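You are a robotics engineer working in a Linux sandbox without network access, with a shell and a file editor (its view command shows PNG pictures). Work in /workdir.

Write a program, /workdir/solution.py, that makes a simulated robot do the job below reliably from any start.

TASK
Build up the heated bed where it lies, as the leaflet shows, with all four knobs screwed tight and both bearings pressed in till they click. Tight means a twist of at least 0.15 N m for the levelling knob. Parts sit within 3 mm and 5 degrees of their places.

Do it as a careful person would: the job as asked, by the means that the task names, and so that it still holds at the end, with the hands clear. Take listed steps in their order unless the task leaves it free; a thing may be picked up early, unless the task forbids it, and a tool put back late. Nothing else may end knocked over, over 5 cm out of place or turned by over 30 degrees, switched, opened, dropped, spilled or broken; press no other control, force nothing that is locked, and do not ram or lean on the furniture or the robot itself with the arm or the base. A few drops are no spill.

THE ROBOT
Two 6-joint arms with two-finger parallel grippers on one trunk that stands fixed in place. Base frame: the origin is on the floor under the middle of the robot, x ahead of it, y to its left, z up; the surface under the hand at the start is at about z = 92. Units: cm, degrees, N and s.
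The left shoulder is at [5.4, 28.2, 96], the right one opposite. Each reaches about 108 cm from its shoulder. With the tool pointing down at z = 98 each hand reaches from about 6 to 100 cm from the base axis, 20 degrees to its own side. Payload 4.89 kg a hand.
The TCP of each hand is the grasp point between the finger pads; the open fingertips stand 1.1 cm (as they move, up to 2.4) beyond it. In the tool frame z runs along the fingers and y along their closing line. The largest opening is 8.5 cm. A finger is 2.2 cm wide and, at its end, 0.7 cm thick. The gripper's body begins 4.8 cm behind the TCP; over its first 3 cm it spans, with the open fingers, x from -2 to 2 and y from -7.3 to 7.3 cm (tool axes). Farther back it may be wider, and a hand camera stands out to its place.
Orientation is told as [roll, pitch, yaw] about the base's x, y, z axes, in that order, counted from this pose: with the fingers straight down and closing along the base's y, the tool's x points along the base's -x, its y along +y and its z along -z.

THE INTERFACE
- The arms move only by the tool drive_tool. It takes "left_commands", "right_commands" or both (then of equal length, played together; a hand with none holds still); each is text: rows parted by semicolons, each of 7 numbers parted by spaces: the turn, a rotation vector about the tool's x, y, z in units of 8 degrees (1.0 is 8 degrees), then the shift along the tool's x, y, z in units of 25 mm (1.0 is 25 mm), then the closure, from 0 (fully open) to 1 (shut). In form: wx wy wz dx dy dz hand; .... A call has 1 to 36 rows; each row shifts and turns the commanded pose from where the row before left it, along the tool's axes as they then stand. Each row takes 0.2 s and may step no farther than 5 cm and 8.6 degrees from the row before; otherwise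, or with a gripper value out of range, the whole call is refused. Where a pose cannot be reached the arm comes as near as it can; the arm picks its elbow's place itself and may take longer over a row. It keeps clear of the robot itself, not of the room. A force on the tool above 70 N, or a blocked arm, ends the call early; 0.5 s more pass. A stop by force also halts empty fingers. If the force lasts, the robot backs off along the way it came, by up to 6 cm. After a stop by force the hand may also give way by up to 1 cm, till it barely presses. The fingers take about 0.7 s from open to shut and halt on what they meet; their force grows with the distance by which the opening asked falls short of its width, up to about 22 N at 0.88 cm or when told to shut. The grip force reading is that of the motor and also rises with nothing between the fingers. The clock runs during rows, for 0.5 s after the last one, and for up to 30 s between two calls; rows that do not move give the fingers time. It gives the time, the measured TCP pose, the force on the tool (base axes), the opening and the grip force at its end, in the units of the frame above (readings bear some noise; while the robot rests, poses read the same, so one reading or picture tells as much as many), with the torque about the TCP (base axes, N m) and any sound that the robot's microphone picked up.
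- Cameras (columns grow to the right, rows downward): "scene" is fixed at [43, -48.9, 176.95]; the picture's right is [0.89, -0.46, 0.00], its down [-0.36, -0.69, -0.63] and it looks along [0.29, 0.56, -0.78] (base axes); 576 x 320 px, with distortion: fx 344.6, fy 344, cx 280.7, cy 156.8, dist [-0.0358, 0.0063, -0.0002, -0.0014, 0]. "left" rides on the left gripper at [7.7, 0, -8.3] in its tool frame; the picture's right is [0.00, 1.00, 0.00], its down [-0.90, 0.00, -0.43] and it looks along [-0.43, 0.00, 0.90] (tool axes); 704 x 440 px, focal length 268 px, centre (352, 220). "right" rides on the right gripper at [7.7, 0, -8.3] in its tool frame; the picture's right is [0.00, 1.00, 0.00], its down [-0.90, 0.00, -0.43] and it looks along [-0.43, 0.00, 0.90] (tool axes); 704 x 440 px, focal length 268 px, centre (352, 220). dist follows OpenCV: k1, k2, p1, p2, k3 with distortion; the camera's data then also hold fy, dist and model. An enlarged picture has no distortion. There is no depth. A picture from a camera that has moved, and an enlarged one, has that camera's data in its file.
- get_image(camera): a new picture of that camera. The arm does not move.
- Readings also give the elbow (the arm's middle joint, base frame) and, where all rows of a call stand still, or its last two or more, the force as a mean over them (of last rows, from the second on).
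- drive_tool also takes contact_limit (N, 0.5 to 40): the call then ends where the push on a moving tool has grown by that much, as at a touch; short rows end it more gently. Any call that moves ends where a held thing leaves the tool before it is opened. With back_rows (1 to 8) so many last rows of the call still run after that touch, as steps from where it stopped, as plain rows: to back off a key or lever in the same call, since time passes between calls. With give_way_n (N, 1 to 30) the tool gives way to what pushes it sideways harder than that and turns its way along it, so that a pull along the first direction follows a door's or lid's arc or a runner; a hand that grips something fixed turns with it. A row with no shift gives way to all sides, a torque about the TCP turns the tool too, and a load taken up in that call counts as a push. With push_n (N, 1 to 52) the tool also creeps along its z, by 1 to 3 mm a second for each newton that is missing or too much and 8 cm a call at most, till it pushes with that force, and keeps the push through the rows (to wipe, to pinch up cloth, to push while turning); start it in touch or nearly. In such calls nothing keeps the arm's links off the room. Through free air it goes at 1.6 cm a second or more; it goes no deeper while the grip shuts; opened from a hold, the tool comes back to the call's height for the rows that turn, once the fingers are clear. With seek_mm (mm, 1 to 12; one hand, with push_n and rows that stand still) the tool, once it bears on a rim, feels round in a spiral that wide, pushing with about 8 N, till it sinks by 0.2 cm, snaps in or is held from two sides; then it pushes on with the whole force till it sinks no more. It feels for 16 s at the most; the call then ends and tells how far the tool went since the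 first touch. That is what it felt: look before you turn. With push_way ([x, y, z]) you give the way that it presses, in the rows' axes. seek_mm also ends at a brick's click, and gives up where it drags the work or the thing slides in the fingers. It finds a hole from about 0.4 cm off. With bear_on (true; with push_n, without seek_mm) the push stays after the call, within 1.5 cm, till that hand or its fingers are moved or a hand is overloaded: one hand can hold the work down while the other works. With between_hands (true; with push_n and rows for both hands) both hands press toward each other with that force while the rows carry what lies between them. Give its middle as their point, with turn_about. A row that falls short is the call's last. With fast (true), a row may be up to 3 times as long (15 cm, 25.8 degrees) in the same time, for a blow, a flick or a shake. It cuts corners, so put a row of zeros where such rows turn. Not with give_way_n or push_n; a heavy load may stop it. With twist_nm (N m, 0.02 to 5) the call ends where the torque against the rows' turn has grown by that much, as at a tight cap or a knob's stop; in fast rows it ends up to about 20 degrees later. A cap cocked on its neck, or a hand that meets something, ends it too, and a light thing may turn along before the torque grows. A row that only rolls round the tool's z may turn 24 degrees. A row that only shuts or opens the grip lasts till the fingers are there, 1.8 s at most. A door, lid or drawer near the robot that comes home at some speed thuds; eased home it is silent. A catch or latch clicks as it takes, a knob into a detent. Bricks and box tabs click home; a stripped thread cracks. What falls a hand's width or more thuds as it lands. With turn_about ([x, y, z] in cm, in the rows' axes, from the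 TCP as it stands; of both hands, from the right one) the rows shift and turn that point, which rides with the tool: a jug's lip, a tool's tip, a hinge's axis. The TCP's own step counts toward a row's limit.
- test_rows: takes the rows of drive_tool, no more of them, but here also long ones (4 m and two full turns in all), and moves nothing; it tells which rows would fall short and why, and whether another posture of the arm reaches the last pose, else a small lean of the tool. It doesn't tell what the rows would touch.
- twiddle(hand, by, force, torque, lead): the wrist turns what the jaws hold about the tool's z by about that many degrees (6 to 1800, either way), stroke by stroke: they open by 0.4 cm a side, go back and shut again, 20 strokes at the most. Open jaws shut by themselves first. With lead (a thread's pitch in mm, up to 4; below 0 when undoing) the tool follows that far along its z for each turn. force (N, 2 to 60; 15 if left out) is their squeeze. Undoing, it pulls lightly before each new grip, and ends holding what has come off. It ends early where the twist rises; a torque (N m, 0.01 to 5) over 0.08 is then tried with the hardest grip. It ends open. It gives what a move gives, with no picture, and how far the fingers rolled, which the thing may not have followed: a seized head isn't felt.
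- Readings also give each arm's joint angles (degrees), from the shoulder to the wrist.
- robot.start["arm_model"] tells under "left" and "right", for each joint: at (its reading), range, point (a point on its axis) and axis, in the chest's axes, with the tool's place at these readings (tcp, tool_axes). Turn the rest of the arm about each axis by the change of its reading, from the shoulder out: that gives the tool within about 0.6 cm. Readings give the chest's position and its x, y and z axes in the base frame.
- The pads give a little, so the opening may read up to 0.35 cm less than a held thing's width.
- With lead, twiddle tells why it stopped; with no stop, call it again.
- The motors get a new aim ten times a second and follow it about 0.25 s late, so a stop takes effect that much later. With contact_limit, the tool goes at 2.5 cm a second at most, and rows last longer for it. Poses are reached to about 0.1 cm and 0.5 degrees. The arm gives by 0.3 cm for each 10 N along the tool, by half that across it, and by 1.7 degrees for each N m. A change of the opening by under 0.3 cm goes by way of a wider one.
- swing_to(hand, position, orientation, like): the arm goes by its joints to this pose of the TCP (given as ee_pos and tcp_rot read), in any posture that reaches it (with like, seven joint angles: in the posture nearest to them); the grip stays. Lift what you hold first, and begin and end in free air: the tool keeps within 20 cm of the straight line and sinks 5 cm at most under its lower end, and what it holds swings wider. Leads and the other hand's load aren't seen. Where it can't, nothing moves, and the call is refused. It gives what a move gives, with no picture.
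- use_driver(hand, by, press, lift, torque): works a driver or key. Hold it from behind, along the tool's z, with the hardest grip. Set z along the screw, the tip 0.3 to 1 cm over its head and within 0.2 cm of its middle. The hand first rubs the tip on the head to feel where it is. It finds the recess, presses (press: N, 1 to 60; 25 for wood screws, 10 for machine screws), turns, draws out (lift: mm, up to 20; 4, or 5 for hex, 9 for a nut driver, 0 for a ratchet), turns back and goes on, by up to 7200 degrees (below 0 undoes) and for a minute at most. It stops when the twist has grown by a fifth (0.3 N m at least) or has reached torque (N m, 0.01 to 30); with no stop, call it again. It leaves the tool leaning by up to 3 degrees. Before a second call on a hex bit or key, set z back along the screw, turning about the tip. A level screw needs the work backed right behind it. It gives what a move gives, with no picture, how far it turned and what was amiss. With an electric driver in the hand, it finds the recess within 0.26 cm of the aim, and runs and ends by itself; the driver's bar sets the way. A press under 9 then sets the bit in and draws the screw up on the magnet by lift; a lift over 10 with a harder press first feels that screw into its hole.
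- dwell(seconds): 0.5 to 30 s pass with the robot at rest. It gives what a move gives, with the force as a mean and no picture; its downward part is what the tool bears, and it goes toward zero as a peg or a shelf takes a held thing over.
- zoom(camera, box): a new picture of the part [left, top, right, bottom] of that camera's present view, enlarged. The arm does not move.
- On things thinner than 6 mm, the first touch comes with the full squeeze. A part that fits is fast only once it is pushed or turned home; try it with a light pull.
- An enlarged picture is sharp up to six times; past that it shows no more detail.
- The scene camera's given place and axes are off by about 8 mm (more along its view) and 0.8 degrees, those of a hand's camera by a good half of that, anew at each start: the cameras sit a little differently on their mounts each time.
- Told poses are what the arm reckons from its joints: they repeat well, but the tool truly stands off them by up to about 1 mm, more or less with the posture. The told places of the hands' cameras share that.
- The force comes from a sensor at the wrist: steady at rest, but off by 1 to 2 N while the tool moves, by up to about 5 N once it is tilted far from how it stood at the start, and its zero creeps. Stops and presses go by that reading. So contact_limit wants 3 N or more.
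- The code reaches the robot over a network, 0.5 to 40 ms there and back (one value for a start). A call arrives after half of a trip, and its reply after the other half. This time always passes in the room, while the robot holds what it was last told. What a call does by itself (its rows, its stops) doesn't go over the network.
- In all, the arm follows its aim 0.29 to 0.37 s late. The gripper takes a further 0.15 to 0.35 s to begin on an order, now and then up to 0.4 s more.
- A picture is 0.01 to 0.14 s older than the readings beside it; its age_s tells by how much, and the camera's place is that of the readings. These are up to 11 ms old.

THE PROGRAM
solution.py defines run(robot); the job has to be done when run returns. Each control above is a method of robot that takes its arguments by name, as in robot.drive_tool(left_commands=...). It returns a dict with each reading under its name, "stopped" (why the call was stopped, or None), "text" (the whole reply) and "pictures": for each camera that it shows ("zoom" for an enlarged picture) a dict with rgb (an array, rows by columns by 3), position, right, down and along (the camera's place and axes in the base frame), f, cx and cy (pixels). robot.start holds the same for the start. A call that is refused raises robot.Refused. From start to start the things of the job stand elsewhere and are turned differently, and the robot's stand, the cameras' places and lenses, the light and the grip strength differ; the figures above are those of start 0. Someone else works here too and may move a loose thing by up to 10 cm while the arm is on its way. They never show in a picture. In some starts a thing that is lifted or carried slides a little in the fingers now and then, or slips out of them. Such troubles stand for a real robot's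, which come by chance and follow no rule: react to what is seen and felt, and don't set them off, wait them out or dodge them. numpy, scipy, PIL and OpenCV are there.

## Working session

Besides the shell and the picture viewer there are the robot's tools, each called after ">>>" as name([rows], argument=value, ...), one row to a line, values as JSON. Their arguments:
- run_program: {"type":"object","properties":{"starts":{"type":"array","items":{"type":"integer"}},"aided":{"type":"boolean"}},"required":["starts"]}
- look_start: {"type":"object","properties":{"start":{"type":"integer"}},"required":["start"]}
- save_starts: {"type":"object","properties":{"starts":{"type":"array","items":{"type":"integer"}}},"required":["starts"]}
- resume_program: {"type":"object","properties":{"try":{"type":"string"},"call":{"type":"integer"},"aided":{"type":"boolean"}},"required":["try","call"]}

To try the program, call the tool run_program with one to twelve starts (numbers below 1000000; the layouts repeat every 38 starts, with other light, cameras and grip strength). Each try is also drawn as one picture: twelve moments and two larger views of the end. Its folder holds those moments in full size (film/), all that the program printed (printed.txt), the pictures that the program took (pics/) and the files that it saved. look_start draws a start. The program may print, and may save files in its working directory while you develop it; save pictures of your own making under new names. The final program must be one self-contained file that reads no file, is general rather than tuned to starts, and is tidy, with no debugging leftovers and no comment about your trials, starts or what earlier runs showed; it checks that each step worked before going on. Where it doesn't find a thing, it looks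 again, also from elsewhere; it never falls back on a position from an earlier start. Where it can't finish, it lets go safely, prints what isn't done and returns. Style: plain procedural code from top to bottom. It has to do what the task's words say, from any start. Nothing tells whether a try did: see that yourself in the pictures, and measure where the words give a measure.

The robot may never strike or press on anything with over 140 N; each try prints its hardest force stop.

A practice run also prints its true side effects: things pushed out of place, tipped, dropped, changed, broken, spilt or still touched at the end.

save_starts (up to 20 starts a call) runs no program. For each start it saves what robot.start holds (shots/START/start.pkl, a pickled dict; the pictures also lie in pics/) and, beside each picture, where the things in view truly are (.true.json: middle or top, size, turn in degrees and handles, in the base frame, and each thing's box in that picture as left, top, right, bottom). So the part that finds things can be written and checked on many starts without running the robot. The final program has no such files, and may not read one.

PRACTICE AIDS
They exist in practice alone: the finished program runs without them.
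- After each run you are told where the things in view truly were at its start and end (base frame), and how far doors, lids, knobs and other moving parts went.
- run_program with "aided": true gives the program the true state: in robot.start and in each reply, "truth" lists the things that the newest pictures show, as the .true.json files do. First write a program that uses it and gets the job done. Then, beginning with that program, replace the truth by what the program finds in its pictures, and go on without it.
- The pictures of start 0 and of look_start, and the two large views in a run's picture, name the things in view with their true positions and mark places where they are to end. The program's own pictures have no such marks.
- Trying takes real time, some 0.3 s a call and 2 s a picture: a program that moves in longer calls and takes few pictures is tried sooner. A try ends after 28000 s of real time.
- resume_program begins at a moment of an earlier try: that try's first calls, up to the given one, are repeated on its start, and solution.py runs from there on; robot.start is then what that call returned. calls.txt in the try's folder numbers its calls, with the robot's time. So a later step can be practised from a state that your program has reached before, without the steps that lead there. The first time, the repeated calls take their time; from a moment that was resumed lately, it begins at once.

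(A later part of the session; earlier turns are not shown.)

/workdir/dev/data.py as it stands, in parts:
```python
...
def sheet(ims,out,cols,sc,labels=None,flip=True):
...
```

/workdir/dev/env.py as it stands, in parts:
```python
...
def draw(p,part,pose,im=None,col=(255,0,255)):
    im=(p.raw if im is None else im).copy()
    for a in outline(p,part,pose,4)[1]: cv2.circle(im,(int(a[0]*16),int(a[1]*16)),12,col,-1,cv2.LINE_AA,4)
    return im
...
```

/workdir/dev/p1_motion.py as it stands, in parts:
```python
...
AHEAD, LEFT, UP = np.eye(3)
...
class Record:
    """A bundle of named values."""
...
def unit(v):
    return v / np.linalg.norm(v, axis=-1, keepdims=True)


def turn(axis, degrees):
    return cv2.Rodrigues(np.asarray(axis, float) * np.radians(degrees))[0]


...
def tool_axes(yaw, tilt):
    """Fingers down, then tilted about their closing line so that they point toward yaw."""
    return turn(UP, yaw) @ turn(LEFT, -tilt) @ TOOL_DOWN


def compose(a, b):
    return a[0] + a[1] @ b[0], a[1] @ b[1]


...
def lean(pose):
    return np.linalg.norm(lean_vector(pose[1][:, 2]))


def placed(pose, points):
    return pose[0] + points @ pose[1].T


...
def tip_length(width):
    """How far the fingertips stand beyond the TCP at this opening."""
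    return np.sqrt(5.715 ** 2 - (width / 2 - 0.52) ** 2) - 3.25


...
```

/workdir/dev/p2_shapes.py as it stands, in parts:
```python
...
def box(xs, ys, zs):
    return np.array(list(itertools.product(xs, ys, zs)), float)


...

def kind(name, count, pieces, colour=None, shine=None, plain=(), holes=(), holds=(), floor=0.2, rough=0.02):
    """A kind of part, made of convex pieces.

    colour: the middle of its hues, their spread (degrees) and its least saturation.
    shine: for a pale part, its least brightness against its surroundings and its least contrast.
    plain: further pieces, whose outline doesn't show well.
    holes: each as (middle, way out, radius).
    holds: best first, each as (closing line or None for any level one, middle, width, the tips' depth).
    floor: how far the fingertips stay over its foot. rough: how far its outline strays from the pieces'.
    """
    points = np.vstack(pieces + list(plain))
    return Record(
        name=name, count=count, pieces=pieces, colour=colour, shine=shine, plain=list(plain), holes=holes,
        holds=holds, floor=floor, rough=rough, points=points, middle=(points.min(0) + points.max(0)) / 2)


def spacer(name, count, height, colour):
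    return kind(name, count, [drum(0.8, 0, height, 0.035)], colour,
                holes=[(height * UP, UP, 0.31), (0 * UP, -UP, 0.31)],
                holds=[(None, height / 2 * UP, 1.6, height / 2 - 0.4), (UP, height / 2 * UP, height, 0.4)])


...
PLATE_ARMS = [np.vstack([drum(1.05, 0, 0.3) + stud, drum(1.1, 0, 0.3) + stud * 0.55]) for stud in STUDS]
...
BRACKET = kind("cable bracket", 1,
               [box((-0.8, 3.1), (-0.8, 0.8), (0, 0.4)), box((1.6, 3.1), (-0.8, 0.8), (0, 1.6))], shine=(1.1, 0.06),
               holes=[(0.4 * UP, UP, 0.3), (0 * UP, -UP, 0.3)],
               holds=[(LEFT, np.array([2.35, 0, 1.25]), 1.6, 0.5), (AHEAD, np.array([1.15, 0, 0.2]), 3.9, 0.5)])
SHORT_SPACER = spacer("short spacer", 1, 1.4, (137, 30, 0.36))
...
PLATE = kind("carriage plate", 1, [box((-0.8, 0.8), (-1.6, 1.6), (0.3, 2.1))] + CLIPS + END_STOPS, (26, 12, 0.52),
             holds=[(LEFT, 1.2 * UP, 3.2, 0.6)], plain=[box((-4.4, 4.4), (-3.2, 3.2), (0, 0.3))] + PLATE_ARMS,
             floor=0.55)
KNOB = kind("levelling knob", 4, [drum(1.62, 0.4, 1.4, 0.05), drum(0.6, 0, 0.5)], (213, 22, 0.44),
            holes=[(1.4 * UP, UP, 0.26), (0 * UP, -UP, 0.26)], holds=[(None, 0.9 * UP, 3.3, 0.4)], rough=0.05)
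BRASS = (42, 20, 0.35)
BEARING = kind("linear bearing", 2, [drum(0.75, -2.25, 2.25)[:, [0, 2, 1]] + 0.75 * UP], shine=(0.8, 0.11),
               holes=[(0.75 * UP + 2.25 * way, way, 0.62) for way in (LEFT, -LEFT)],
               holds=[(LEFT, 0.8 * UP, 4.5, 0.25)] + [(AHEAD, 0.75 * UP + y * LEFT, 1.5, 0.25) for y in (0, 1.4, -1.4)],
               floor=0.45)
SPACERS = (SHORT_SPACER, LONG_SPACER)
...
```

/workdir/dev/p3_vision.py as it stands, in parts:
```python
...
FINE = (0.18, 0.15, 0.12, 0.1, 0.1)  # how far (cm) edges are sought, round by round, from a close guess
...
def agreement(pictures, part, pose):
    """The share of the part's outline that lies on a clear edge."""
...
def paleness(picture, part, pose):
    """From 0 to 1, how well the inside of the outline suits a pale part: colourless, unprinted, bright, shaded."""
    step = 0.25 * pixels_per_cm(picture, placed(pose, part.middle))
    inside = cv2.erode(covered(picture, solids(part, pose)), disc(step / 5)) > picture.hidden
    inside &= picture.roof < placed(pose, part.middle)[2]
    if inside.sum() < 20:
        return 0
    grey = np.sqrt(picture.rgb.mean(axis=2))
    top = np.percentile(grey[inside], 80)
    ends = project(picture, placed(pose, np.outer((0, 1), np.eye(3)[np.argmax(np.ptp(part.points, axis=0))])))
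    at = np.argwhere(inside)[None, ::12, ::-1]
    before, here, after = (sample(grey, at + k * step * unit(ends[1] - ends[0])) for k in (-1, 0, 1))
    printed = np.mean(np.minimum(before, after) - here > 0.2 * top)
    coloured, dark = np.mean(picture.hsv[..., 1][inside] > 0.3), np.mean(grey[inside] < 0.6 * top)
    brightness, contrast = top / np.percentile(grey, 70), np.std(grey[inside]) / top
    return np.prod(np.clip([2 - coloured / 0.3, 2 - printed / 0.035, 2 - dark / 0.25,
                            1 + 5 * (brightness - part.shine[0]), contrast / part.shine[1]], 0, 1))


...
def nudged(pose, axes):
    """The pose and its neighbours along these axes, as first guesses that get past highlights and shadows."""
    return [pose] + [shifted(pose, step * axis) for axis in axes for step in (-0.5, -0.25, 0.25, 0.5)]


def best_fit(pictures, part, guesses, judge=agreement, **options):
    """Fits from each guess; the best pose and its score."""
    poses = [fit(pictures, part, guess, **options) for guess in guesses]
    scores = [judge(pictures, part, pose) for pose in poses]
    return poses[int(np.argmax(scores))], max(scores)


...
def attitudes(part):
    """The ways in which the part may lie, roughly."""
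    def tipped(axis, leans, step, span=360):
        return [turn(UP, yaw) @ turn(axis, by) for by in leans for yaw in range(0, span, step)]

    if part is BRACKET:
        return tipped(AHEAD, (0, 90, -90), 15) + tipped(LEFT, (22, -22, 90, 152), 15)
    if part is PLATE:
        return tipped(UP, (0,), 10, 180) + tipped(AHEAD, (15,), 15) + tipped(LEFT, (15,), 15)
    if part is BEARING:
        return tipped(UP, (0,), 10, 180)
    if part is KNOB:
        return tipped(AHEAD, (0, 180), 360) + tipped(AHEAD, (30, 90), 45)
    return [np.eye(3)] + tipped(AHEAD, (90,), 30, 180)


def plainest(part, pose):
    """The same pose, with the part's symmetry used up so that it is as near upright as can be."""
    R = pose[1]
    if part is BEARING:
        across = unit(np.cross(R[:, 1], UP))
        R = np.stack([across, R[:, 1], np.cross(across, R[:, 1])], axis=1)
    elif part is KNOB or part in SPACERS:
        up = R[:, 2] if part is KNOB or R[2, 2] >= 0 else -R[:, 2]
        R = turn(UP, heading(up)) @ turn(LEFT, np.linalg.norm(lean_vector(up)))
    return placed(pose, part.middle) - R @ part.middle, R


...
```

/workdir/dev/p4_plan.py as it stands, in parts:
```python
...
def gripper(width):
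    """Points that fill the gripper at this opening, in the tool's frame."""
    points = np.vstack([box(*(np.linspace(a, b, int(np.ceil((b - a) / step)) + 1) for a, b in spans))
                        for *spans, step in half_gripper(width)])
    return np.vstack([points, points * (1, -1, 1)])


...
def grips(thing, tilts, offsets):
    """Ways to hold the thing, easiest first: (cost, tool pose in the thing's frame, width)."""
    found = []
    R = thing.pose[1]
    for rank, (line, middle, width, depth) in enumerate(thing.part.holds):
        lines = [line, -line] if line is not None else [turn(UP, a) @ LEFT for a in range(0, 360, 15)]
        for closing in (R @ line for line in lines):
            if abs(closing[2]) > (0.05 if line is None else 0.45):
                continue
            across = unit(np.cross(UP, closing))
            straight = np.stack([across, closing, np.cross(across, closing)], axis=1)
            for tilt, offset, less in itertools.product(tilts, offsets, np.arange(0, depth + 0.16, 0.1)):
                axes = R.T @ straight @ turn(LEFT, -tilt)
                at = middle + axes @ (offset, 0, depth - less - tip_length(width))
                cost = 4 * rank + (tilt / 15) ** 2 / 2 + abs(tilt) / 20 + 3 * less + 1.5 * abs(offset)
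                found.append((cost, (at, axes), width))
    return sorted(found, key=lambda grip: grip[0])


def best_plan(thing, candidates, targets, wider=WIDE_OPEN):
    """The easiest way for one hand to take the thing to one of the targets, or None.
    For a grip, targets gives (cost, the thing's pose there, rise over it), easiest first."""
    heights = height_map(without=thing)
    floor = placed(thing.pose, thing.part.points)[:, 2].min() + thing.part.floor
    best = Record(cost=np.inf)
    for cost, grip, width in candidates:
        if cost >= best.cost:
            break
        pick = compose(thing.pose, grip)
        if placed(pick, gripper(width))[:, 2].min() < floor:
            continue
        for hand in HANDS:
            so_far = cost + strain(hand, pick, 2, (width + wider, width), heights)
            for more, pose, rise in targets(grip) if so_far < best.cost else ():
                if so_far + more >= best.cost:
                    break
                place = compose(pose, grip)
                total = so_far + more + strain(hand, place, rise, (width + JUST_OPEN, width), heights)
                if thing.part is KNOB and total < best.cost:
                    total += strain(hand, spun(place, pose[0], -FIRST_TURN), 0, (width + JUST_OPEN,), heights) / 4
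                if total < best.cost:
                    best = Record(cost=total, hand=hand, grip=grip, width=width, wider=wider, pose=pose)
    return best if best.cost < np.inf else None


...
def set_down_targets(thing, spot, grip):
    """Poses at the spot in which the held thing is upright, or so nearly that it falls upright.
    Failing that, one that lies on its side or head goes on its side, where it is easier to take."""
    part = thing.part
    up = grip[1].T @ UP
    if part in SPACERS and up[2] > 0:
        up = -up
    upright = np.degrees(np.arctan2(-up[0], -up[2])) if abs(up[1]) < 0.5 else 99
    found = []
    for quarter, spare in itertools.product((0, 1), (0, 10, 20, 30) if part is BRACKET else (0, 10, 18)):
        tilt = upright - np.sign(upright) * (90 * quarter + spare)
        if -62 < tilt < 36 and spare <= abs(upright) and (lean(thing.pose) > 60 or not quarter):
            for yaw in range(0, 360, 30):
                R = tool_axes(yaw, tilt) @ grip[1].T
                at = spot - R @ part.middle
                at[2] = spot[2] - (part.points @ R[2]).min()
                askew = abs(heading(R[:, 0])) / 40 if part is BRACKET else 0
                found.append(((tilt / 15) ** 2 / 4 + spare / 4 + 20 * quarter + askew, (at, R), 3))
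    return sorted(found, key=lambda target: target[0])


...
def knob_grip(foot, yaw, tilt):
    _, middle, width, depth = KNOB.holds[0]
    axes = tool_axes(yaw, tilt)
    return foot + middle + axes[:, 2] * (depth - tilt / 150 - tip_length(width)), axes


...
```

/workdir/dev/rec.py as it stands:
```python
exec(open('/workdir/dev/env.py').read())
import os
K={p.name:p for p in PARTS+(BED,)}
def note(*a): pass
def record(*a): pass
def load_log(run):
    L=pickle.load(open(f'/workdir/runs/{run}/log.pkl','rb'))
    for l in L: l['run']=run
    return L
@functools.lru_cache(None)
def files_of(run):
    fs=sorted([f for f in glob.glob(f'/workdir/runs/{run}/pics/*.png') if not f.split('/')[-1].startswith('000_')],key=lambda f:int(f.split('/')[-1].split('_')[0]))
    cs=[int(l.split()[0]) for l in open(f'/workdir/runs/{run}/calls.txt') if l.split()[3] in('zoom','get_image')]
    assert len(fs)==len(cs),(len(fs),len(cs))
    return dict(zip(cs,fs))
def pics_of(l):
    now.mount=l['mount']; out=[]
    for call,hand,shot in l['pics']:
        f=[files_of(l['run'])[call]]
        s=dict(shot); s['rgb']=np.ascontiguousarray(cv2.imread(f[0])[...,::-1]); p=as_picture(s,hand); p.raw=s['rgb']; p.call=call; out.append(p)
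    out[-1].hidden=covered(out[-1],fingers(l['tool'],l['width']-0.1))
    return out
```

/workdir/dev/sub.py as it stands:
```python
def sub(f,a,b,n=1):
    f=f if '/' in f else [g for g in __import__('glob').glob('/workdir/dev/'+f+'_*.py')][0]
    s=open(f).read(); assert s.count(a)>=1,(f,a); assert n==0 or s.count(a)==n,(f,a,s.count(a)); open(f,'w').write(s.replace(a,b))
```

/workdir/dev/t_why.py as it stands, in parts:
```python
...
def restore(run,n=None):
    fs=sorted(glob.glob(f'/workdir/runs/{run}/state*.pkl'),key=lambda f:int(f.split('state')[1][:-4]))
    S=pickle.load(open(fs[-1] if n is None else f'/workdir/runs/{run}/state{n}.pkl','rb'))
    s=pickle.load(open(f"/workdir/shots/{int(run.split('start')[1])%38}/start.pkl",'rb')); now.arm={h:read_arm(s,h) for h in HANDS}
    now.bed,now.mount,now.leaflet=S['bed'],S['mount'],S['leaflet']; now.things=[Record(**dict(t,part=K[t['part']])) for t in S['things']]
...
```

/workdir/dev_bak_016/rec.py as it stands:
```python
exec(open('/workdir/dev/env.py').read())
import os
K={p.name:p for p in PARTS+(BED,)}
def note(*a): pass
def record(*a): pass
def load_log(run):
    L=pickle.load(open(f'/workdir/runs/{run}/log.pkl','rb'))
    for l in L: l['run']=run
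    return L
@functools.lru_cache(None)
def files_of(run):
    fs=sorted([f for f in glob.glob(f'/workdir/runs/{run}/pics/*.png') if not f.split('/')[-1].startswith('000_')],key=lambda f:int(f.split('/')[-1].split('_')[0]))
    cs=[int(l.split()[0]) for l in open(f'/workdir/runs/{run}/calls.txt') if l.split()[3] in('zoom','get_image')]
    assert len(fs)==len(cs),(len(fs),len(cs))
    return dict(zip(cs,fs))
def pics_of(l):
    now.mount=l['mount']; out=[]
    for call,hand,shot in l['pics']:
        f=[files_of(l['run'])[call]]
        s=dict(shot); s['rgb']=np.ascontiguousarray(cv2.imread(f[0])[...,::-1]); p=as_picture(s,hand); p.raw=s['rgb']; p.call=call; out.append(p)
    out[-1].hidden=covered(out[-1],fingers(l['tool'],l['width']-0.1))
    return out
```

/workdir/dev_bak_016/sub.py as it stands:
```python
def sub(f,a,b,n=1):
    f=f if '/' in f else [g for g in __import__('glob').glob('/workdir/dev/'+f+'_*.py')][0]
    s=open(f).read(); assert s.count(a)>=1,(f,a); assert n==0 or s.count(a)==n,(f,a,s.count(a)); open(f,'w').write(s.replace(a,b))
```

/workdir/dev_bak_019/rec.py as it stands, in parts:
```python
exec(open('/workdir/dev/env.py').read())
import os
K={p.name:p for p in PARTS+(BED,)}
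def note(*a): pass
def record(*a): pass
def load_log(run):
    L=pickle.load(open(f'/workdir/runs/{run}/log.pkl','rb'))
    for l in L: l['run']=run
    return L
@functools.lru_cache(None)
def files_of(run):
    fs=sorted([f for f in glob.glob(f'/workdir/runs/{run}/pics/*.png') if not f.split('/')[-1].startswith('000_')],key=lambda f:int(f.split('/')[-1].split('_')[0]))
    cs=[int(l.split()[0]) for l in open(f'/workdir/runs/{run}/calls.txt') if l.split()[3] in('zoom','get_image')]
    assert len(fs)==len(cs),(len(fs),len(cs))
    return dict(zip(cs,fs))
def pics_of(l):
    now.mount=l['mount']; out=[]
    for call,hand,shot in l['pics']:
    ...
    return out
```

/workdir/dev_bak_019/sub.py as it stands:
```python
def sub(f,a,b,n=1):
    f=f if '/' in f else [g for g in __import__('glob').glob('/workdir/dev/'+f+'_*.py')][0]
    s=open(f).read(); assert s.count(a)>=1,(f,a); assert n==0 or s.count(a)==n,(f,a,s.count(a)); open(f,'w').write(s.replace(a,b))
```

```bash
cd /workdir; cp -r dev dev_bak_020; cat > /tmp/f1.py <<'EOF'
exec(open('dev/sub.py').read())
sub('p2','''def kind(name, count, pieces, colour=None, shine=None, plain=(), holes=(), holds=(), floor=0.2, rough=0.02):
    """A kind of part, made of convex pieces.

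    colour: the middle of its hues, their spread (degrees) and its least saturation.
    shine: for a pale part, its least brightness against its surroundings and its least contrast.
    plain: further pieces, whose outline doesn't show well.
    holes: each as (middle, way out, radius).
    holds: best first, each as (closing line or None for any level one, middle, width, the tips' depth).
    floor: how far the fingertips stay over its foot. rough: how far its outline strays from the pieces'.
    """
    points = np.vstack(pieces + list(plain))
    return Record(
        name=name, count=count, pieces=pieces, colour=colour, shine=shine, plain=list(plain), holes=holes,
        holds=holds, floor=floor, rough=rough, points=points, middle=(points.min(0) + points.max(0)) / 2)
''','''def hold(line, middle, width, depth, least=-0.15, floor=0.2):
    """A way to hold a part: the closing line (None for any level one), the point between the pads, the width there,
    how far the fingertips should reach past that point and at the least, and how far they stay over the part's foot."""
    return Record(line=line, middle=middle, width=width, depth=depth, least=least, floor=floor)


def kind(name, count, pieces, colour=None, shine=None, plain=(), holes=(), holds=(), rough=0.02):
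    """A kind of part, made of convex pieces.

    colour: the middle of its hues, their spread (degrees) and its least saturation.
    shine: for a pale part, its least brightness against its surroundings, its least contrast,
        and the shares of it that may look dark and coloured.
    plain: further pieces, whose outline doesn't show well.
    holes: each as (middle, way out, radius). holds: the best one first.
    rough: how far its outline strays from the pieces'.
    """
    points = np.vstack(pieces + list(plain))
    return Record(
        name=name, count=count, pieces=pieces, colour=colour, shine=shine, plain=list(plain), holes=holes,
        holds=holds, rough=rough, points=points, middle=(points.min(0) + points.max(0)) / 2)
''')
sub('p2','holds=[(None, height / 2 * UP, 1.6, height / 2 - 0.4), (UP, height / 2 * UP, height, 0.4)])',
 'holds=[hold(None, height / 2 * UP, 1.6, height / 2 - 0.4), hold(UP, height / 2 * UP, height, 0.4)])')
sub('p2','''               [box((-0.8, 3.1), (-0.8, 0.8), (0, 0.4)), box((1.6, 3.1), (-0.8, 0.8), (0, 1.6))], shine=(1.1, 0.06),
               holes=[(0.4 * UP, UP, 0.3), (0 * UP, -UP, 0.3)],
               holds=[(LEFT, np.array([2.35, 0, 1.25]), 1.6, 0.5), (AHEAD, np.array([1.15, 0, 0.2]), 3.9, 0.5)])''',
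'''               [box((-0.8, 3.1), (-0.8, 0.8), (0, 0.4)), box((1.6, 3.1), (-0.8, 0.8), (0, 1.6))],
               shine=(1.1, 0.06, 0.25, 0.3), holes=[(0.4 * UP, UP, 0.3), (0 * UP, -UP, 0.3)],
               holds=[hold(LEFT, 2.35 * AHEAD + 1.25 * UP, 1.6, 0.5), hold(AHEAD, 1.15 * AHEAD + 0.2 * UP, 3.9, 0.5)])''')
sub('p2','''             holds=[(LEFT, 1.2 * UP, 3.2, 0.6)], plain=[box((-4.4, 4.4), (-3.2, 3.2), (0, 0.3))] + PLATE_ARMS,
             floor=0.55)''','''             plain=[box((-4.4, 4.4), (-3.2, 3.2), (0, 0.3))] + PLATE_ARMS,
             holds=[hold(LEFT, 1.2 * UP, 3.2, 0.6, floor=0.55)])''')
sub('p2','holds=[(None, 0.9 * UP, 3.3, 0.4)], rough=0.05)','holds=[hold(None, 0.9 * UP, 3.3, 0.4)], rough=0.05)')
sub('p2','''shine=(0.8, 0.11),
               holes=[(0.75 * UP + 2.25 * way, way, 0.62) for way in (LEFT, -LEFT)],
               holds=[(LEFT, 0.8 * UP, 4.5, 0.25)] + [(AHEAD, 0.75 * UP + y * LEFT, 1.5, 0.25) for y in (0, 1.4, -1.4)],
               floor=0.45)''','''
               shine=(0.8, 0.11, 0.45, 0.4), holes=[(0.75 * UP + 2.25 * way, way, 0.62) for way in (LEFT, -LEFT)],
               holds=[hold(LEFT, 0.8 * UP, 4.5, 0.25, floor=0.45)]
               + [hold(AHEAD, 0.75 * UP + y * LEFT, 1.5, 0.5, least=0.3) for y in (0, 1.4, -1.4)])''')
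sub('p2','+ 0.75 * UP], \n','+ 0.75 * UP],\n')
sub('p3','''    return np.prod(np.clip([2 - coloured / 0.3, 2 - printed / 0.035, 2 - dark / 0.25,
                            1 + 5 * (brightness - part.shine[0]), contrast / part.shine[1]], 0, 1))''',
'''    least_bright, least_contrast, most_dark, most_coloured = part.shine
    return np.prod(np.clip([2 - coloured / most_coloured, 2 - printed / 0.035, 2 - dark / most_dark,
                            1 + 5 * (brightness - least_bright), contrast / least_contrast], 0, 1))''')
sub('p4','''(cost, tool pose in the thing's frame, width)."""''','''(cost, tool pose in the thing's frame, hold)."""''')
sub('p4','''    for rank, (line, middle, width, depth) in enumerate(thing.part.holds):
        lines = [line, -line] if line is not None else [turn(UP, a) @ LEFT for a in range(0, 360, 15)]
        for closing in (R @ line for line in lines):
            if abs(closing[2]) > (0.05 if line is None else 0.45):''','''    for rank, way in enumerate(thing.part.holds):
        lines = [way.line, -way.line] if way.line is not None else [turn(UP, a) @ LEFT for a in range(0, 360, 15)]
        for closing in (R @ line for line in lines):
            if abs(closing[2]) > (0.05 if way.line is None else 0.45):''')
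sub('p4','''np.arange(0, depth + 0.16, 0.1)):''','''np.arange(0, way.depth - way.least + 0.01, 0.1)):''')
sub('p4','''at = middle + axes @ (offset, 0, depth - less - tip_length(width))''','''at = way.middle + axes @ (offset, 0, way.depth - less - tip_length(way.width))''')
sub('p4','found.append((cost, (at, axes), width))','found.append((cost, (at, axes), way))')
sub('p4','''    floor = placed(thing.pose, thing.part.points)[:, 2].min() + thing.part.floor
''','''    foot = placed(thing.pose, thing.part.points)[:, 2].min()
''')
sub('p4','''    for cost, grip, width in candidates:''','''    for cost, grip, way in candidates:''')
sub('p4','''        pick = compose(thing.pose, grip)
        if placed(pick, gripper(width))[:, 2].min() < floor:''','''        pick, width = compose(thing.pose, grip), way.width
        if placed(pick, gripper(width))[:, 2].min() < foot + way.floor:''')
sub('p4','''    _, middle, width, depth = KNOB.holds[0]
    axes = tool_axes(yaw, tilt)
    return foot + middle + axes[:, 2] * (depth - tilt / 150 - tip_length(width)), axes''','''    way, axes = KNOB.holds[0], tool_axes(yaw, tilt)
    return foot + way.middle + axes[:, 2] * (way.depth - tilt / 150 - tip_length(way.width)), axes''')
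sub('p4','''    if part in SPACERS and up[2] > 0:''','''    if part in SPACERS + (BEARING,) and up[2] > 0:''')
sub('p3','''        return tipped(UP, (0,), 10, 180)
    if part is KNOB:''','''        return tipped(UP, (0,), 10, 180) + tipped(AHEAD, (25,), 20) + tipped(AHEAD, (90,), 360)
    if part is KNOB:''')
sub('p3','across = unit(np.cross(R[:, 1], UP))','across = unit(np.cross(R[:, 1], UP if abs(R[2, 1]) < 0.9 else AHEAD))')
EOF
python /tmp/f1.py; grep -n "floor\|holds" dev/p*.py; awk 'length>120 && !/#dbg/ {print FILENAME": "FNR": "length}' dev/p*.py; cat dev/env.py; cat dev/t_ident.py dev/t_pale.py dev/t_why.py dev/t_refit.py
```

```text
dev/p2_shapes.py:19:def hold(line, middle, width, depth, least=-0.15, floor=0.2):
dev/p2_shapes.py:22:    return Record(line=line, middle=middle, width=width, depth=depth, least=least, floor=floor)
dev/p2_shapes.py:25:def kind(name, count, pieces, colour=None, shine=None, plain=(), holes=(), holds=(), rough=0.02):
dev/p2_shapes.py:32:    holes: each as (middle, way out, radius). holds: the best one first.
dev/p2_shapes.py:38:        holds=holds, rough=rough, points=points, middle=(points.min(0) + points.max(0)) / 2)
dev/p2_shapes.py:44:                holds=[hold(None, height / 2 * UP, 1.6, height / 2 - 0.4), hold(UP, height / 2 * UP, height, 0.4)])
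dev/p2_shapes.py:64:               holds=[hold(LEFT, 2.35 * AHEAD + 1.25 * UP, 1.6, 0.5), hold(AHEAD, 1.15 * AHEAD + 0.2 * UP, 3.9, 0.5)])
dev/p2_shapes.py:69:             holds=[hold(LEFT, 1.2 * UP, 3.2, 0.6, floor=0.55)])
dev/p2_shapes.py:71:            holes=[(1.4 * UP, UP, 0.26), (0 * UP, -UP, 0.26)], holds=[hold(None, 0.9 * UP, 3.3, 0.4)], rough=0.05)
dev/p2_shapes.py:75:               holds=[hold(LEFT, 0.8 * UP, 4.5, 0.25, floor=0.45)]
dev/p4_plan.py:80:    for rank, way in enumerate(thing.part.holds):
dev/p4_plan.py:105:        if placed(pick, gripper(width))[:, 2].min() < foot + way.floor:
dev/p4_plan.py:211:    way, axes = KNOB.holds[0], tool_axes(yaw, tilt)
dev/p5_act.py:516:    """Frees the working hand after a trouble; what it holds goes on the table."""
dev/p4_plan.py: 87: 121
import sys,glob,time
sys.path.insert(0,'/workdir/dev')
from data import *
for f in sorted(glob.glob('/workdir/dev/p[0-9]_*.py')):
    exec(compile(open(f).read(),f,'exec'))
np.set_printoptions(precision=3,suppress=True,linewidth=170)
def pic_of(l):
    s=dict(l['pic']); 
    if 'rgb' not in s: s['rgb']=rgb(l)
    p=as_picture(s,l['hand']); p.raw=s['rgb']; return p
def reset(): now.mount={h:(np.zeros(3),np.eye(3)) for h in HANDS}
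def draw(p,part,pose,im=None,col=(255,0,255)):
    im=(p.raw if im is None else im).copy()
    for a in outline(p,part,pose,4)[1]: cv2.circle(im,(int(a[0]*16),int(a[1]*16)),12,col,-1,cv2.LINE_AA,4)
    return im
RUNS=(3,4,5,9,12,15,23,30)
exec(open('/workdir/dev/rec.py').read())
import re
out=[]
for run in sys.argv[1:]:
  txt=open(f'/workdir/runs/{run}/log.txt').read().splitlines()
  for l in load_log(run):
    if l['tag'] not in('identify','examine') or l['part'] not in('cable bracket','linear bearing') or l['score']<0.55: continue
    c=l['pics'][-1][0]; t=[x for x in txt if f' c{c} ' in x and l['tag'] in x][0]
    m=re.search(r'true \[([^\]]*)\]',t); err=np.array(m.group(1).split(),float) if m else np.ones(3)*99
    ps=pics_of(l); part=K[l['part']]; mid=placed(l['pose'],part.middle)
    near=on_level(ps[0],project(ps[0],mid),93.5) if l['tag']=='identify' else mid
    t0=time.time(); pose,score=find_pose(ps,part,near); e2=placed(pose,part.middle)-(mid-err)
    print(run[-7:],c,l['tag'],part.name[:5],f"old {l['score']:.2f} err {np.linalg.norm(err[:2]):.1f} | new {score:.2f} err {np.linalg.norm(e2[:2]):.1f} lean {lean(pose):.0f} {time.time()-t0:.1f}s")
exec(open('/workdir/dev/rec.py').read())
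import re
def feats(p,part,pose):
    scale=pixels_per_cm(p,placed(pose,part.middle))
    inside=cv2.erode(covered(p,[placed(pose,x) for x in part.pieces]),disc(0.05*scale))>p.hidden
    if inside.sum()<20: return [0]*5
    g=np.sqrt(p.rgb.mean(axis=2)); gi=g[inside]; top=np.percentile(gi,80)
    at=np.argwhere(inside)[::7,::-1][:30000]
    way=unit(np.diff(project(p,placed(pose,np.outer((0,1),np.eye(3)[np.argmax(np.ptp(part.points,axis=0))]))),axis=0)[0])*0.25*scale
    a,b,c=(sample(g,(at+k*way)[None])[0] for k in(-1,0,1))
    ink=np.mean(np.minimum(a,c)-b>0.2*top)
    return [np.mean(p.hsv[...,1][inside]>0.3),ink,top/np.percentile(g,70),np.mean(gi<0.6*top),np.std(gi)/top]
rows=[]
for d in sorted(glob.glob('/workdir/runs/01[134]_*')):
    run=d.split('/')[-1]; txt=open(d+'/log.txt').read().splitlines()
    for l in load_log(run):
        if l['tag'] not in('identify','examine') or l['part'] not in('cable bracket','linear bearing') or l['score']<0.5: continue
        c=l['pics'][-1][0]; t=[x for x in txt if f' c{c} ' in x and l['tag'] in x][0]
        m=re.search(r'true \[([^\]]*)\]',t)
        err=np.linalg.norm(np.array(m.group(1).split(),float)[:2]) if m else 99
        for p in pics_of(l): rows.append((run,c,l['tag'],l['part'][:5],err<1.2,l['score'],*feats(p,K[l['part']],l['pose']),placed(l['pose'],K[l['part']].middle)[2]))
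pickle.dump(rows,open('/tmp/pale.pkl','wb'))
for name in('cable','linea'):
    for ok in(True,False):
        A=np.array([r[5:] for r in rows if r[3]==name and r[4]==ok]); print(name,ok,len(A)); print(np.percentile(A,[0,2,10,50,90,98,100],axis=0).T)
exec(open('/workdir/dev/rec.py').read())
from collections import Counter
def restore(run,n=None):
    fs=sorted(glob.glob(f'/workdir/runs/{run}/state*.pkl'),key=lambda f:int(f.split('state')[1][:-4]))
    S=pickle.load(open(fs[-1] if n is None else f'/workdir/runs/{run}/state{n}.pkl','rb'))
    s=pickle.load(open(f"/workdir/shots/{int(run.split('start')[1])%38}/start.pkl",'rb')); now.arm={h:read_arm(s,h) for h in HANDS}
    now.bed,now.mount,now.leaflet=S['bed'],S['mount'],S['leaflet']; now.things=[Record(**dict(t,part=K[t['part']])) for t in S['things']]
def why(th,cands):
    heights=height_map(without=th); floor=placed(th.pose,th.part.points)[:,2].min()+th.part.floor; cnt=Counter()
    for cost,grip,width in cands:
        pick=compose(th.pose,grip)
        if placed(pick,gripper(width))[:,2].min()<floor: r='floor'
        else:
            r=[]
            for h in HANDS:
                a=posture(h,pick); sp=min(a.spare,posture(h,shifted(pick,2*UP)).spare)
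                r.append('reach' if sp<.5 else 'roll' if abs(a.roll)>166 else 'wrist' if over(heights,a.wrist[None])<9 else 'room' if any(over(heights,placed(pick,gripper(w)))<.15 for w in (width,width+WIDE_OPEN)) else 'ok')
            r=(width,)+tuple(r)
        cnt[r]+=1
    print(cnt)
if __name__=='__main__':
  for run,part in (('013_start1',BRACKET),('013_start30',SHORT_SPACER)):
    restore(run)
    for t in now.things: print('  ',t.part.name,middle_of(t),round(t.score,2),t.pose[1][:,0],t.pose[1][:,2])
    th=max([t for t in now.things if t.part is part],key=lambda t:t.score)
    why(th,grips(th,range(-60,36,5),np.arange(-0.9,1,0.3)))
exec(open('/workdir/dev/rec.py').read())
for run in sys.argv[1:]:
  L=load_log(run); st=pickle.load(open(sorted(glob.glob(f'/workdir/runs/{run}/state*.pkl'))[0],'rb')); now.bed=st['bed']; now.things=[]
  for l in L:
    if l['tag']!='examine': continue
    ps=pics_of(l); part=K[l['part']]; t0=time.time()
    near=placed(l['pose'],part.middle)+[0.4,-0.3,0]
    pose,score=find_pose(ps,part,near); r=at_rest(ps,part,pose)
    print(run[-7:],ps[-1].call,part.name[:7],f"old {l['score']:.2f} lean {lean(l['pose']):.0f} | new {score:.2f} lean {lean(pose):.0f} rest {lean(r):.0f}",(placed(pose,part.middle)-placed(l['pose'],part.middle)).round(2),placed(r,part.middle).round(2),f"{time.time()-t0:.1f}s")
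```

```bash
cd /workdir; cat > /tmp/f2.py <<'EOF'
exec(open('dev/sub.py').read())
sub('p4','''            for tilt, offset, less in itertools.product(tilts, offsets, np.arange(0, way.depth - way.least + 0.01, 0.1)):
                axes = R.T @ straight @ turn(LEFT, -tilt)
''','''            shallower = np.arange(0, way.depth - way.least + 0.01, 0.1)
            for tilt, offset, less in itertools.product(tilts, offsets, shallower):
                axes = R.T @ straight @ turn(LEFT, -tilt)
''')
EOF
python /tmp/f2.py; grep -n "examine" runs/020_start58/log.txt | grep -i "levell" | head -40; cat > /tmp/t9.py <<'EOF'
exec(open('/workdir/dev/t_why.py').read().split("if __name__")[0])
run='020_start58'; restore(run)
L=[l for l in load_log(run) if l['tag']=='examine' and l['part'].startswith('level')]
ims=[]
for l in L:
    if lean(l['pose'])<10: continue
    ps=pics_of(l); pose=l['pose']; mid=placed(pose,KNOB.middle)
    R=turn(AHEAD,180); flat=(mid-R@KNOB.middle,R)
    f,s=best_fit(ps,KNOB,nudged(flat,np.eye(3)),reaches=FINE)
    print(l['pics'][-1][0],'lean %.0f score %.2f agr %.2f'%(lean(pose),l['score'],agreement(ps,KNOB,pose)),mid,'| flat lean %.0f %.2f'%(lean(f),s),placed(f,KNOB.middle))
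    if len(ims)<4: ims+=[draw(p,KNOB,q) for p in ps[:2] for q in (pose,f)]
sheet(ims,'tmp_a.png',2,1.0)
EOF
python /tmp/t9.py
```

```text
76:   301 c185    examine levellin 0.89 true [-0.04  0.04 -0.02] 38 at [59.06  6.34 93.28] lean 38.33
81:   331 c202    examine levellin 0.90 true [-0.07  0.03  0.03] 0 at [52.43  0.13 92.73] lean 1.43
90:   363 c225    examine levellin 0.90 true [-0.08  0.02  0.01] 0 at [60.02  0.12 93.61] lean 1.93
96:   390 c239    examine levellin 0.90 true [-0.06  0.06  0.03] 0 at [75.24 14.86 93.63] lean 1.72
97:   393 c241    examine levellin 0.86 true [-0.01  0.03 -0.03] 0 at [75.29 14.83 93.57] lean 1.13
106:   430 c265    examine levellin 0.91 true [-0.04  0.07  0.07] 0 at [ 77.16 -15.73  93.67] lean 2.44
112:   456 c279    examine levellin 0.81 true [-0.13  0.17  0.15] 90 at [79.47  3.47 94.95] lean 91.32
118:   487 c292    examine levellin 0.70 true [0.09 0.03 0.23] 180 at [81.79  3.43 94.13] lean 159.02
119:   491 c294    examine levellin 0.71 true [0.1  0.02 0.25] 180 at [81.8   3.42 94.15] lean 159.39
125:   515 c304    examine levellin 0.71 true [0.1  0.02 0.18] 180 at [81.8   3.42 94.08] lean 159.67
126:   519 c306    examine levellin 0.71 true [0.08 0.02 0.28] 180 at [81.78  3.42 94.18] lean 160.03
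132:   545 c318    examine levellin 0.50 true [ 0.27  0.01 -0.86] 180 at [81.97  3.41 93.04] lean 108.84
133:   549 c320    examine levellin 0.70 true [0.1  0.   0.25] 180 at [81.8   3.4  94.15] lean 160.08
139:   575 c332    examine levellin 0.71 true [0.11 0.01 0.14] 180 at [81.81  3.41 94.04] lean 159.89
140:   579 c334    examine levellin 0.71 true [0.07 0.01 0.28] 180 at [81.77  3.41 94.18] lean 160.07
147:   608 c347    examine levellin 0.72 true [0.12 0.01 0.12] 180 at [81.82  3.41 94.02] lean 160.32
148:   612 c349    examine levellin 0.71 true [0.09 0.01 0.26] 180 at [81.79  3.41 94.16] lean 160.06
154:   638 c361    examine levellin 0.71 true [0.11 0.02 0.17] 180 at [81.81  3.42 94.07] lean 159.31
155:   642 c363    examine levellin 0.70 true [0.08 0.02 0.26] 180 at [81.78  3.42 94.16] lean 159.64
161:   666 c373    examine levellin 0.52 true [ 0.25  0.04 -0.78] 180 at [81.95  3.44 93.12] lean 108.77
162:   670 c375    examine levellin 0.72 true [0.08 0.03 0.29] 180 at [81.78  3.43 94.19] lean 159.75
168:   696 c387    examine levellin 0.71 true [0.15 0.01 0.15] 180 at [81.85  3.41 94.05] lean 159.07
169:   700 c389    examine levellin 0.71 true [0.12 0.01 0.21] 180 at [81.82  3.41 94.11] lean 159.69
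175:   727 c401    examine levellin 0.71 true [0.12 0.01 0.16] 180 at [81.82  3.41 94.06] lean 159.76
176:   731 c403    examine levellin 0.71 true [0.12 0.01 0.22] 180 at [81.82  3.41 94.12] lean 160.01
197:   787 c437    examine levellin 0.71 true [0.12 0.01 0.18] 180 at [81.82  3.41 94.08] lean 159.98
203:   812 c449    examine levellin 0.69 true [ 0.16 -0.02  0.17] 180 at [81.86  3.48 94.07] lean 159.95
204:   816 c451    examine levellin 0.71 true [ 0.16 -0.02  0.23] 180 at [81.86  3.48 94.13] lean 160.14
210:   842 c463    examine levellin 0.71 true [ 0.12 -0.01  0.25] 180 at [81.82  3.49 94.15] lean 159.82
211:   847 c465    examine levellin 0.71 true [ 0.15 -0.    0.23] 180 at [81.85  3.5  94.13] lean 159.71
217:   873 c477    examine levellin 0.71 true [ 0.11 -0.    0.26] 180 at [81.81  3.5  94.16] lean 159.42
218:   877 c479    examine levellin 0.70 true [0.14 0.01 0.25] 180 at [81.84  3.51 94.15] lean 159.51
224:   902 c491    examine levellin 0.71 true [0.15 0.02 0.16] 180 at [81.85  3.52 94.06] lean 160.12
225:   906 c493    examine levellin 0.71 true [0.14 0.01 0.23] 180 at [81.84  3.51 94.13] lean 159.73
232:   933 c504    examine levellin 0.51 true [ 0.04  0.05 -0.45] 180 at [81.74  3.55 93.45] lean 104.74
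233:   936 c506    examine levellin 0.71 true [ 0.16 -0.    0.18] 180 at [81.86  3.5  94.08] lean 159.91
239:   963 c518    examine levellin 0.50 true [ 0.33  0.01 -0.88] 180 at [82.03  3.51 93.02] lean 109.10
240:   967 c520    examine levellin 0.70 true [0.13 0.01 0.29] 180 at [81.83  3.51 94.19] lean 159.87
246:   993 c532    examine levellin 0.51 true [ 0.33  0.01 -0.87] 180 at [82.03  3.51 93.03] lean 108.86
247:   997 c534    examine levellin 0.71 true [ 0.16 -0.01  0.21] 180 at [81.86  3.49 94.11] lean 159.72
185 lean 38 score 0.89 agr 0.88 [59.062  6.345 93.277] | flat lean 152 0.69 [58.945  6.31  93.295]
279 lean 91 score 0.81 agr 0.50 [79.473  3.467 94.947] | flat lean 177 0.37 [79.308  3.473 95.382]
292 lean 159 score 0.70 agr 0.70 [81.786  3.426 94.13 ] | flat lean 160 0.70 [81.786  3.429 94.118]
294 lean 159 score 0.71 agr 0.71 [81.804  3.422 94.152] | flat lean 160 0.71 [81.798  3.419 94.133]
304 lean 160 score 0.71 agr 0.71 [81.803  3.416 94.083] | flat lean 161 0.70 [81.81   3.417 94.049]
306 lean 160 score 0.71 agr 0.71 [81.782  3.423 94.181] | flat lean 161 0.71 [81.79   3.419 94.156]
318 lean 109 score 0.50 agr 0.48 [81.974  3.411 93.043] | flat lean 165 0.57 [81.876  3.44  93.796]
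320 lean 160 score 0.70 agr 0.70 [81.802  3.401 94.146] | flat lean 161 0.69 [81.81   3.393 94.114]
332 lean 160 score 0.71 agr 0.71 [81.807  3.41  94.035] | flat lean 161 0.70 [81.821  3.407 94.067]
334 lean 160 score 0.71 agr 0.71 [81.771  3.415 94.175] | flat lean 161 0.70 [81.782  3.41  94.146]
347 lean 160 score 0.72 agr 0.70 [81.821  3.412 94.019] | flat lean 161 0.70 [81.838  3.407 94.055]
349 lean 160 score 0.71 agr 0.71 [81.789  3.412 94.164] | flat lean 161 0.70 [81.795  3.403 94.143]
361 lean 159 score 0.71 agr 0.70 [81.813  3.417 94.07 ] | flat lean 161 0.70 [81.793  3.425 94.069]
363 lean 160 score 0.70 agr 0.70 [81.78   3.422 94.156] | flat lean 161 0.69 [81.783  3.415 94.146]
373 lean 109 score 0.52 agr 0.48 [81.945  3.445 93.125] | flat lean 165 0.56 [81.86   3.478 93.853]
375 lean 160 score 0.72 agr 0.71 [81.777  3.426 94.191] | flat lean 161 0.71 [81.782  3.42  94.166]
387 lean 159 score 0.71 agr 0.70 [81.851  3.407 94.047] | flat lean 161 0.70 [81.829  3.409 94.035]
389 lean 160 score 0.71 agr 0.70 [81.821  3.414 94.11 ] | flat lean 161 0.71 [81.821  3.408 94.106]
401 lean 160 score 0.71 agr 0.71 [81.823  3.412 94.057] | flat lean 161 0.70 [81.784  3.414 94.163]
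403 lean 160 score 0.71 agr 0.70 [81.816  3.41  94.117] | flat lean 161 0.70 [81.853  3.408 94.081]
437 lean 160 score 0.71 agr 0.72 [81.815  3.407 94.079] | flat lean 161 0.69 [81.829  3.42  94.104]
449 lean 160 score 0.69 agr 0.72 [81.864  3.479 94.071] | flat lean 161 0.71 [81.856  3.475 94.071]
451 lean 160 score 0.71 agr 0.70 [81.857  3.48  94.128] | flat lean 161 0.71 [81.873  3.475 94.101]
463 lean 160 score 0.71 agr 0.69 [81.822  3.493 94.149] | flat lean 161 0.70 [81.83   3.491 94.117]
465 lean 160 score 0.71 agr 0.71 [81.849  3.498 94.129] | flat lean 161 0.70 [81.885  3.49  94.095]
477 lean 159 score 0.71 agr 0.70 [81.811  3.5   94.156] | flat lean 161 0.69 [81.818  3.505 94.131]
479 lean 160 score 0.70 agr 0.70 [81.844  3.51  94.148] | flat lean 161 0.69 [81.843  3.504 94.145]
491 lean 160 score 0.71 agr 0.71 [81.848  3.517 94.059] | flat lean 161 0.71 [81.844  3.513 94.06 ]
493 lean 160 score 0.71 agr 0.72 [81.841  3.507 94.127] | flat lean 161 0.70 [81.841  3.508 94.126]
504 lean 105 score 0.51 agr 0.46 [81.736  3.547 93.452] | flat lean 179 0.67 [81.689  3.532 93.828]
506 lean 160 score 0.71 agr 0.70 [81.858  3.497 94.081] | flat lean 161 0.70 [81.852  3.491 94.089]
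518 lean 109 score 0.50 agr 0.47 [82.032  3.509 93.021] | flat lean 169 0.47 [81.93   3.548 93.692]
520 lean 160 score 0.70 agr 0.70 [81.832  3.506 94.193] | flat lean 161 0.69 [81.844  3.495 94.156]
532 lean 109 score 0.51 agr 0.48 [82.025  3.505 93.032] | flat lean 166 0.54 [81.923  3.547 93.802]
534 lean 160 score 0.71 agr 0.71 [81.858  3.494 94.109] | flat lean 161 0.70 [81.862  3.489 94.097]
544 lean 162 score 0.70 agr 0.70 [81.854  3.497 94.006] | flat lean 161 0.69 [81.898  3.49  94.019]
546 lean 160 score 0.69 agr 0.70 [81.868  3.494 94.094] | flat lean 161 0.70 [81.858  3.496 94.114]
556 lean 160 score 0.70 agr 0.70 [81.84   3.508 94.083] | flat lean 161 0.70 [81.835  3.502 94.078]
558 lean 160 score 0.69 agr 0.69 [81.848  3.517 94.12 ] | flat lean 161 0.69 [81.847  3.512 94.139]
572 lean 104 score 0.51 agr 0.51 [81.95   3.577 93.386] | flat lean 179 0.66 [81.747  3.584 93.877]
574 lean 160 score 0.72 agr 0.73 [81.925  3.616 94.098] | flat lean 161 0.72 [81.925  3.632 94.086]
591 lean 179 score 0.88 agr 0.88 [53.295 -1.765 92.706] | flat lean 180 0.88 [53.293 -1.765 92.708]
593 lean 179 score 0.88 agr 0.88 [53.276 -1.767 92.729] | flat lean 179 0.88 [53.275 -1.767 92.726]
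611 lean 92 score 0.80 agr 0.79 [52.376 -0.292 93.646] | flat lean 158 0.52 [52.316 -0.114 94.086]
```

View /workdir/tmp_a.png

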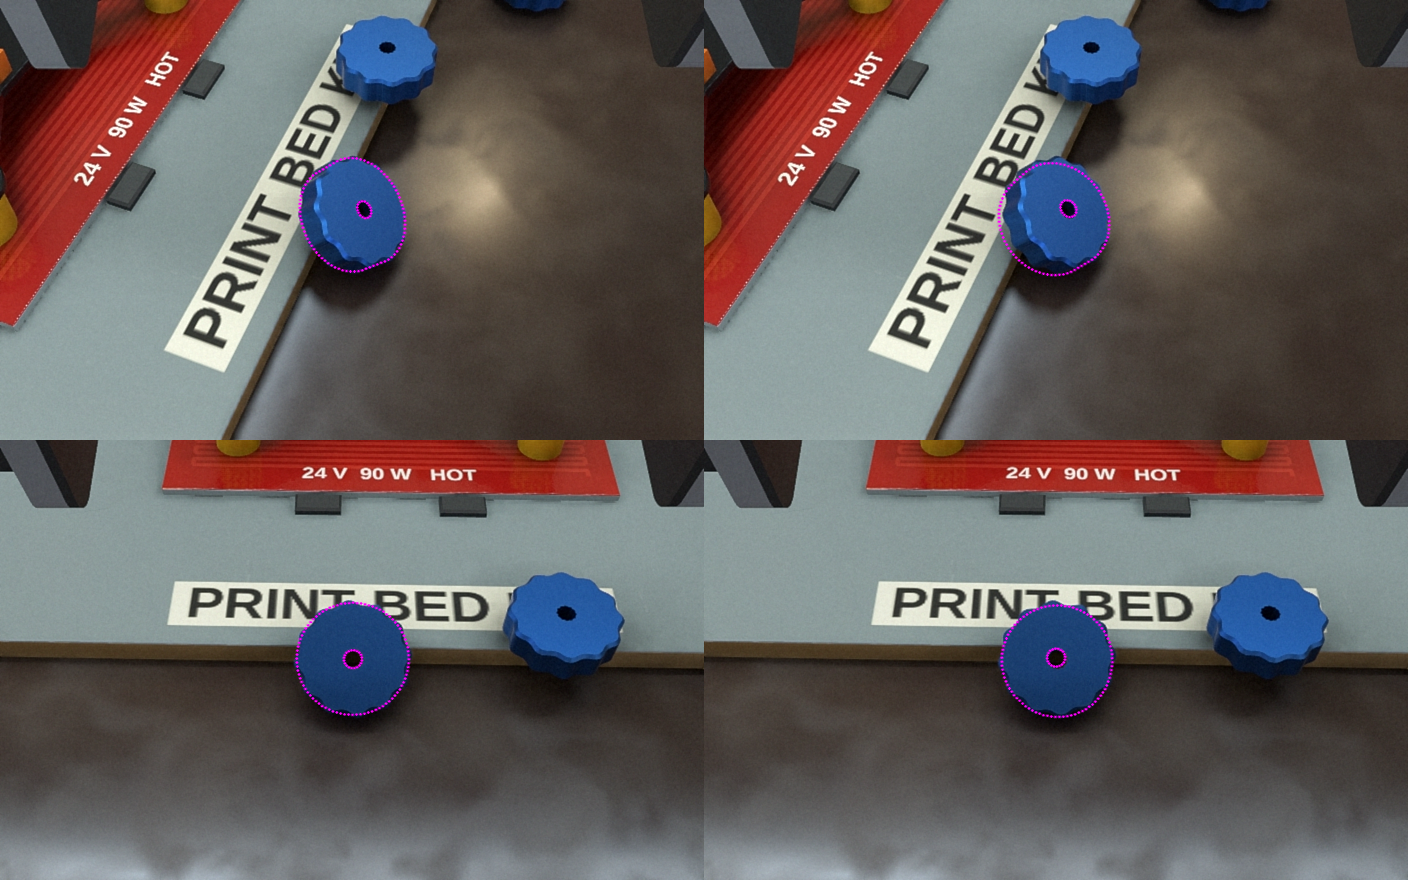

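```bash
cd /workdir; cat > /tmp/t9.py <<'EOF'
exec(open('/workdir/dev/t_why.py').read().split("if __name__")[0])
run='020_start58'; restore(run)
l=[l for l in load_log(run) if l['tag']=='examine' and l['pics'][-1][0]==294][0]
ps=pics_of(l); pose=l['pose']; mid=np.array([81.70,3.40,93.90]); R=turn(AHEAD,180); flat=(mid-R@KNOB.middle,R)
f,s=best_fit(ps,KNOB,nudged(flat,np.eye(3)),reaches=FINE,give=(1,1,1,.01,.01,.01))
print(s,placed(f,KNOB.middle),agreement(ps,KNOB,flat),[agreement([p],KNOB,f) for p in ps])
ims=[draw(p,KNOB,q)[60:380,190:510] for q in (pose,f) for p in ps]
sheet(ims,'tmp_b.png',3,1.3)
EOF
python /tmp/t9.py
```

```text
0.6333889631862747 [81.645  3.468 93.891] 0.5444277786892203 [0.6612902718022302, 0.6282108827332563, 0.6106657350233375]
```

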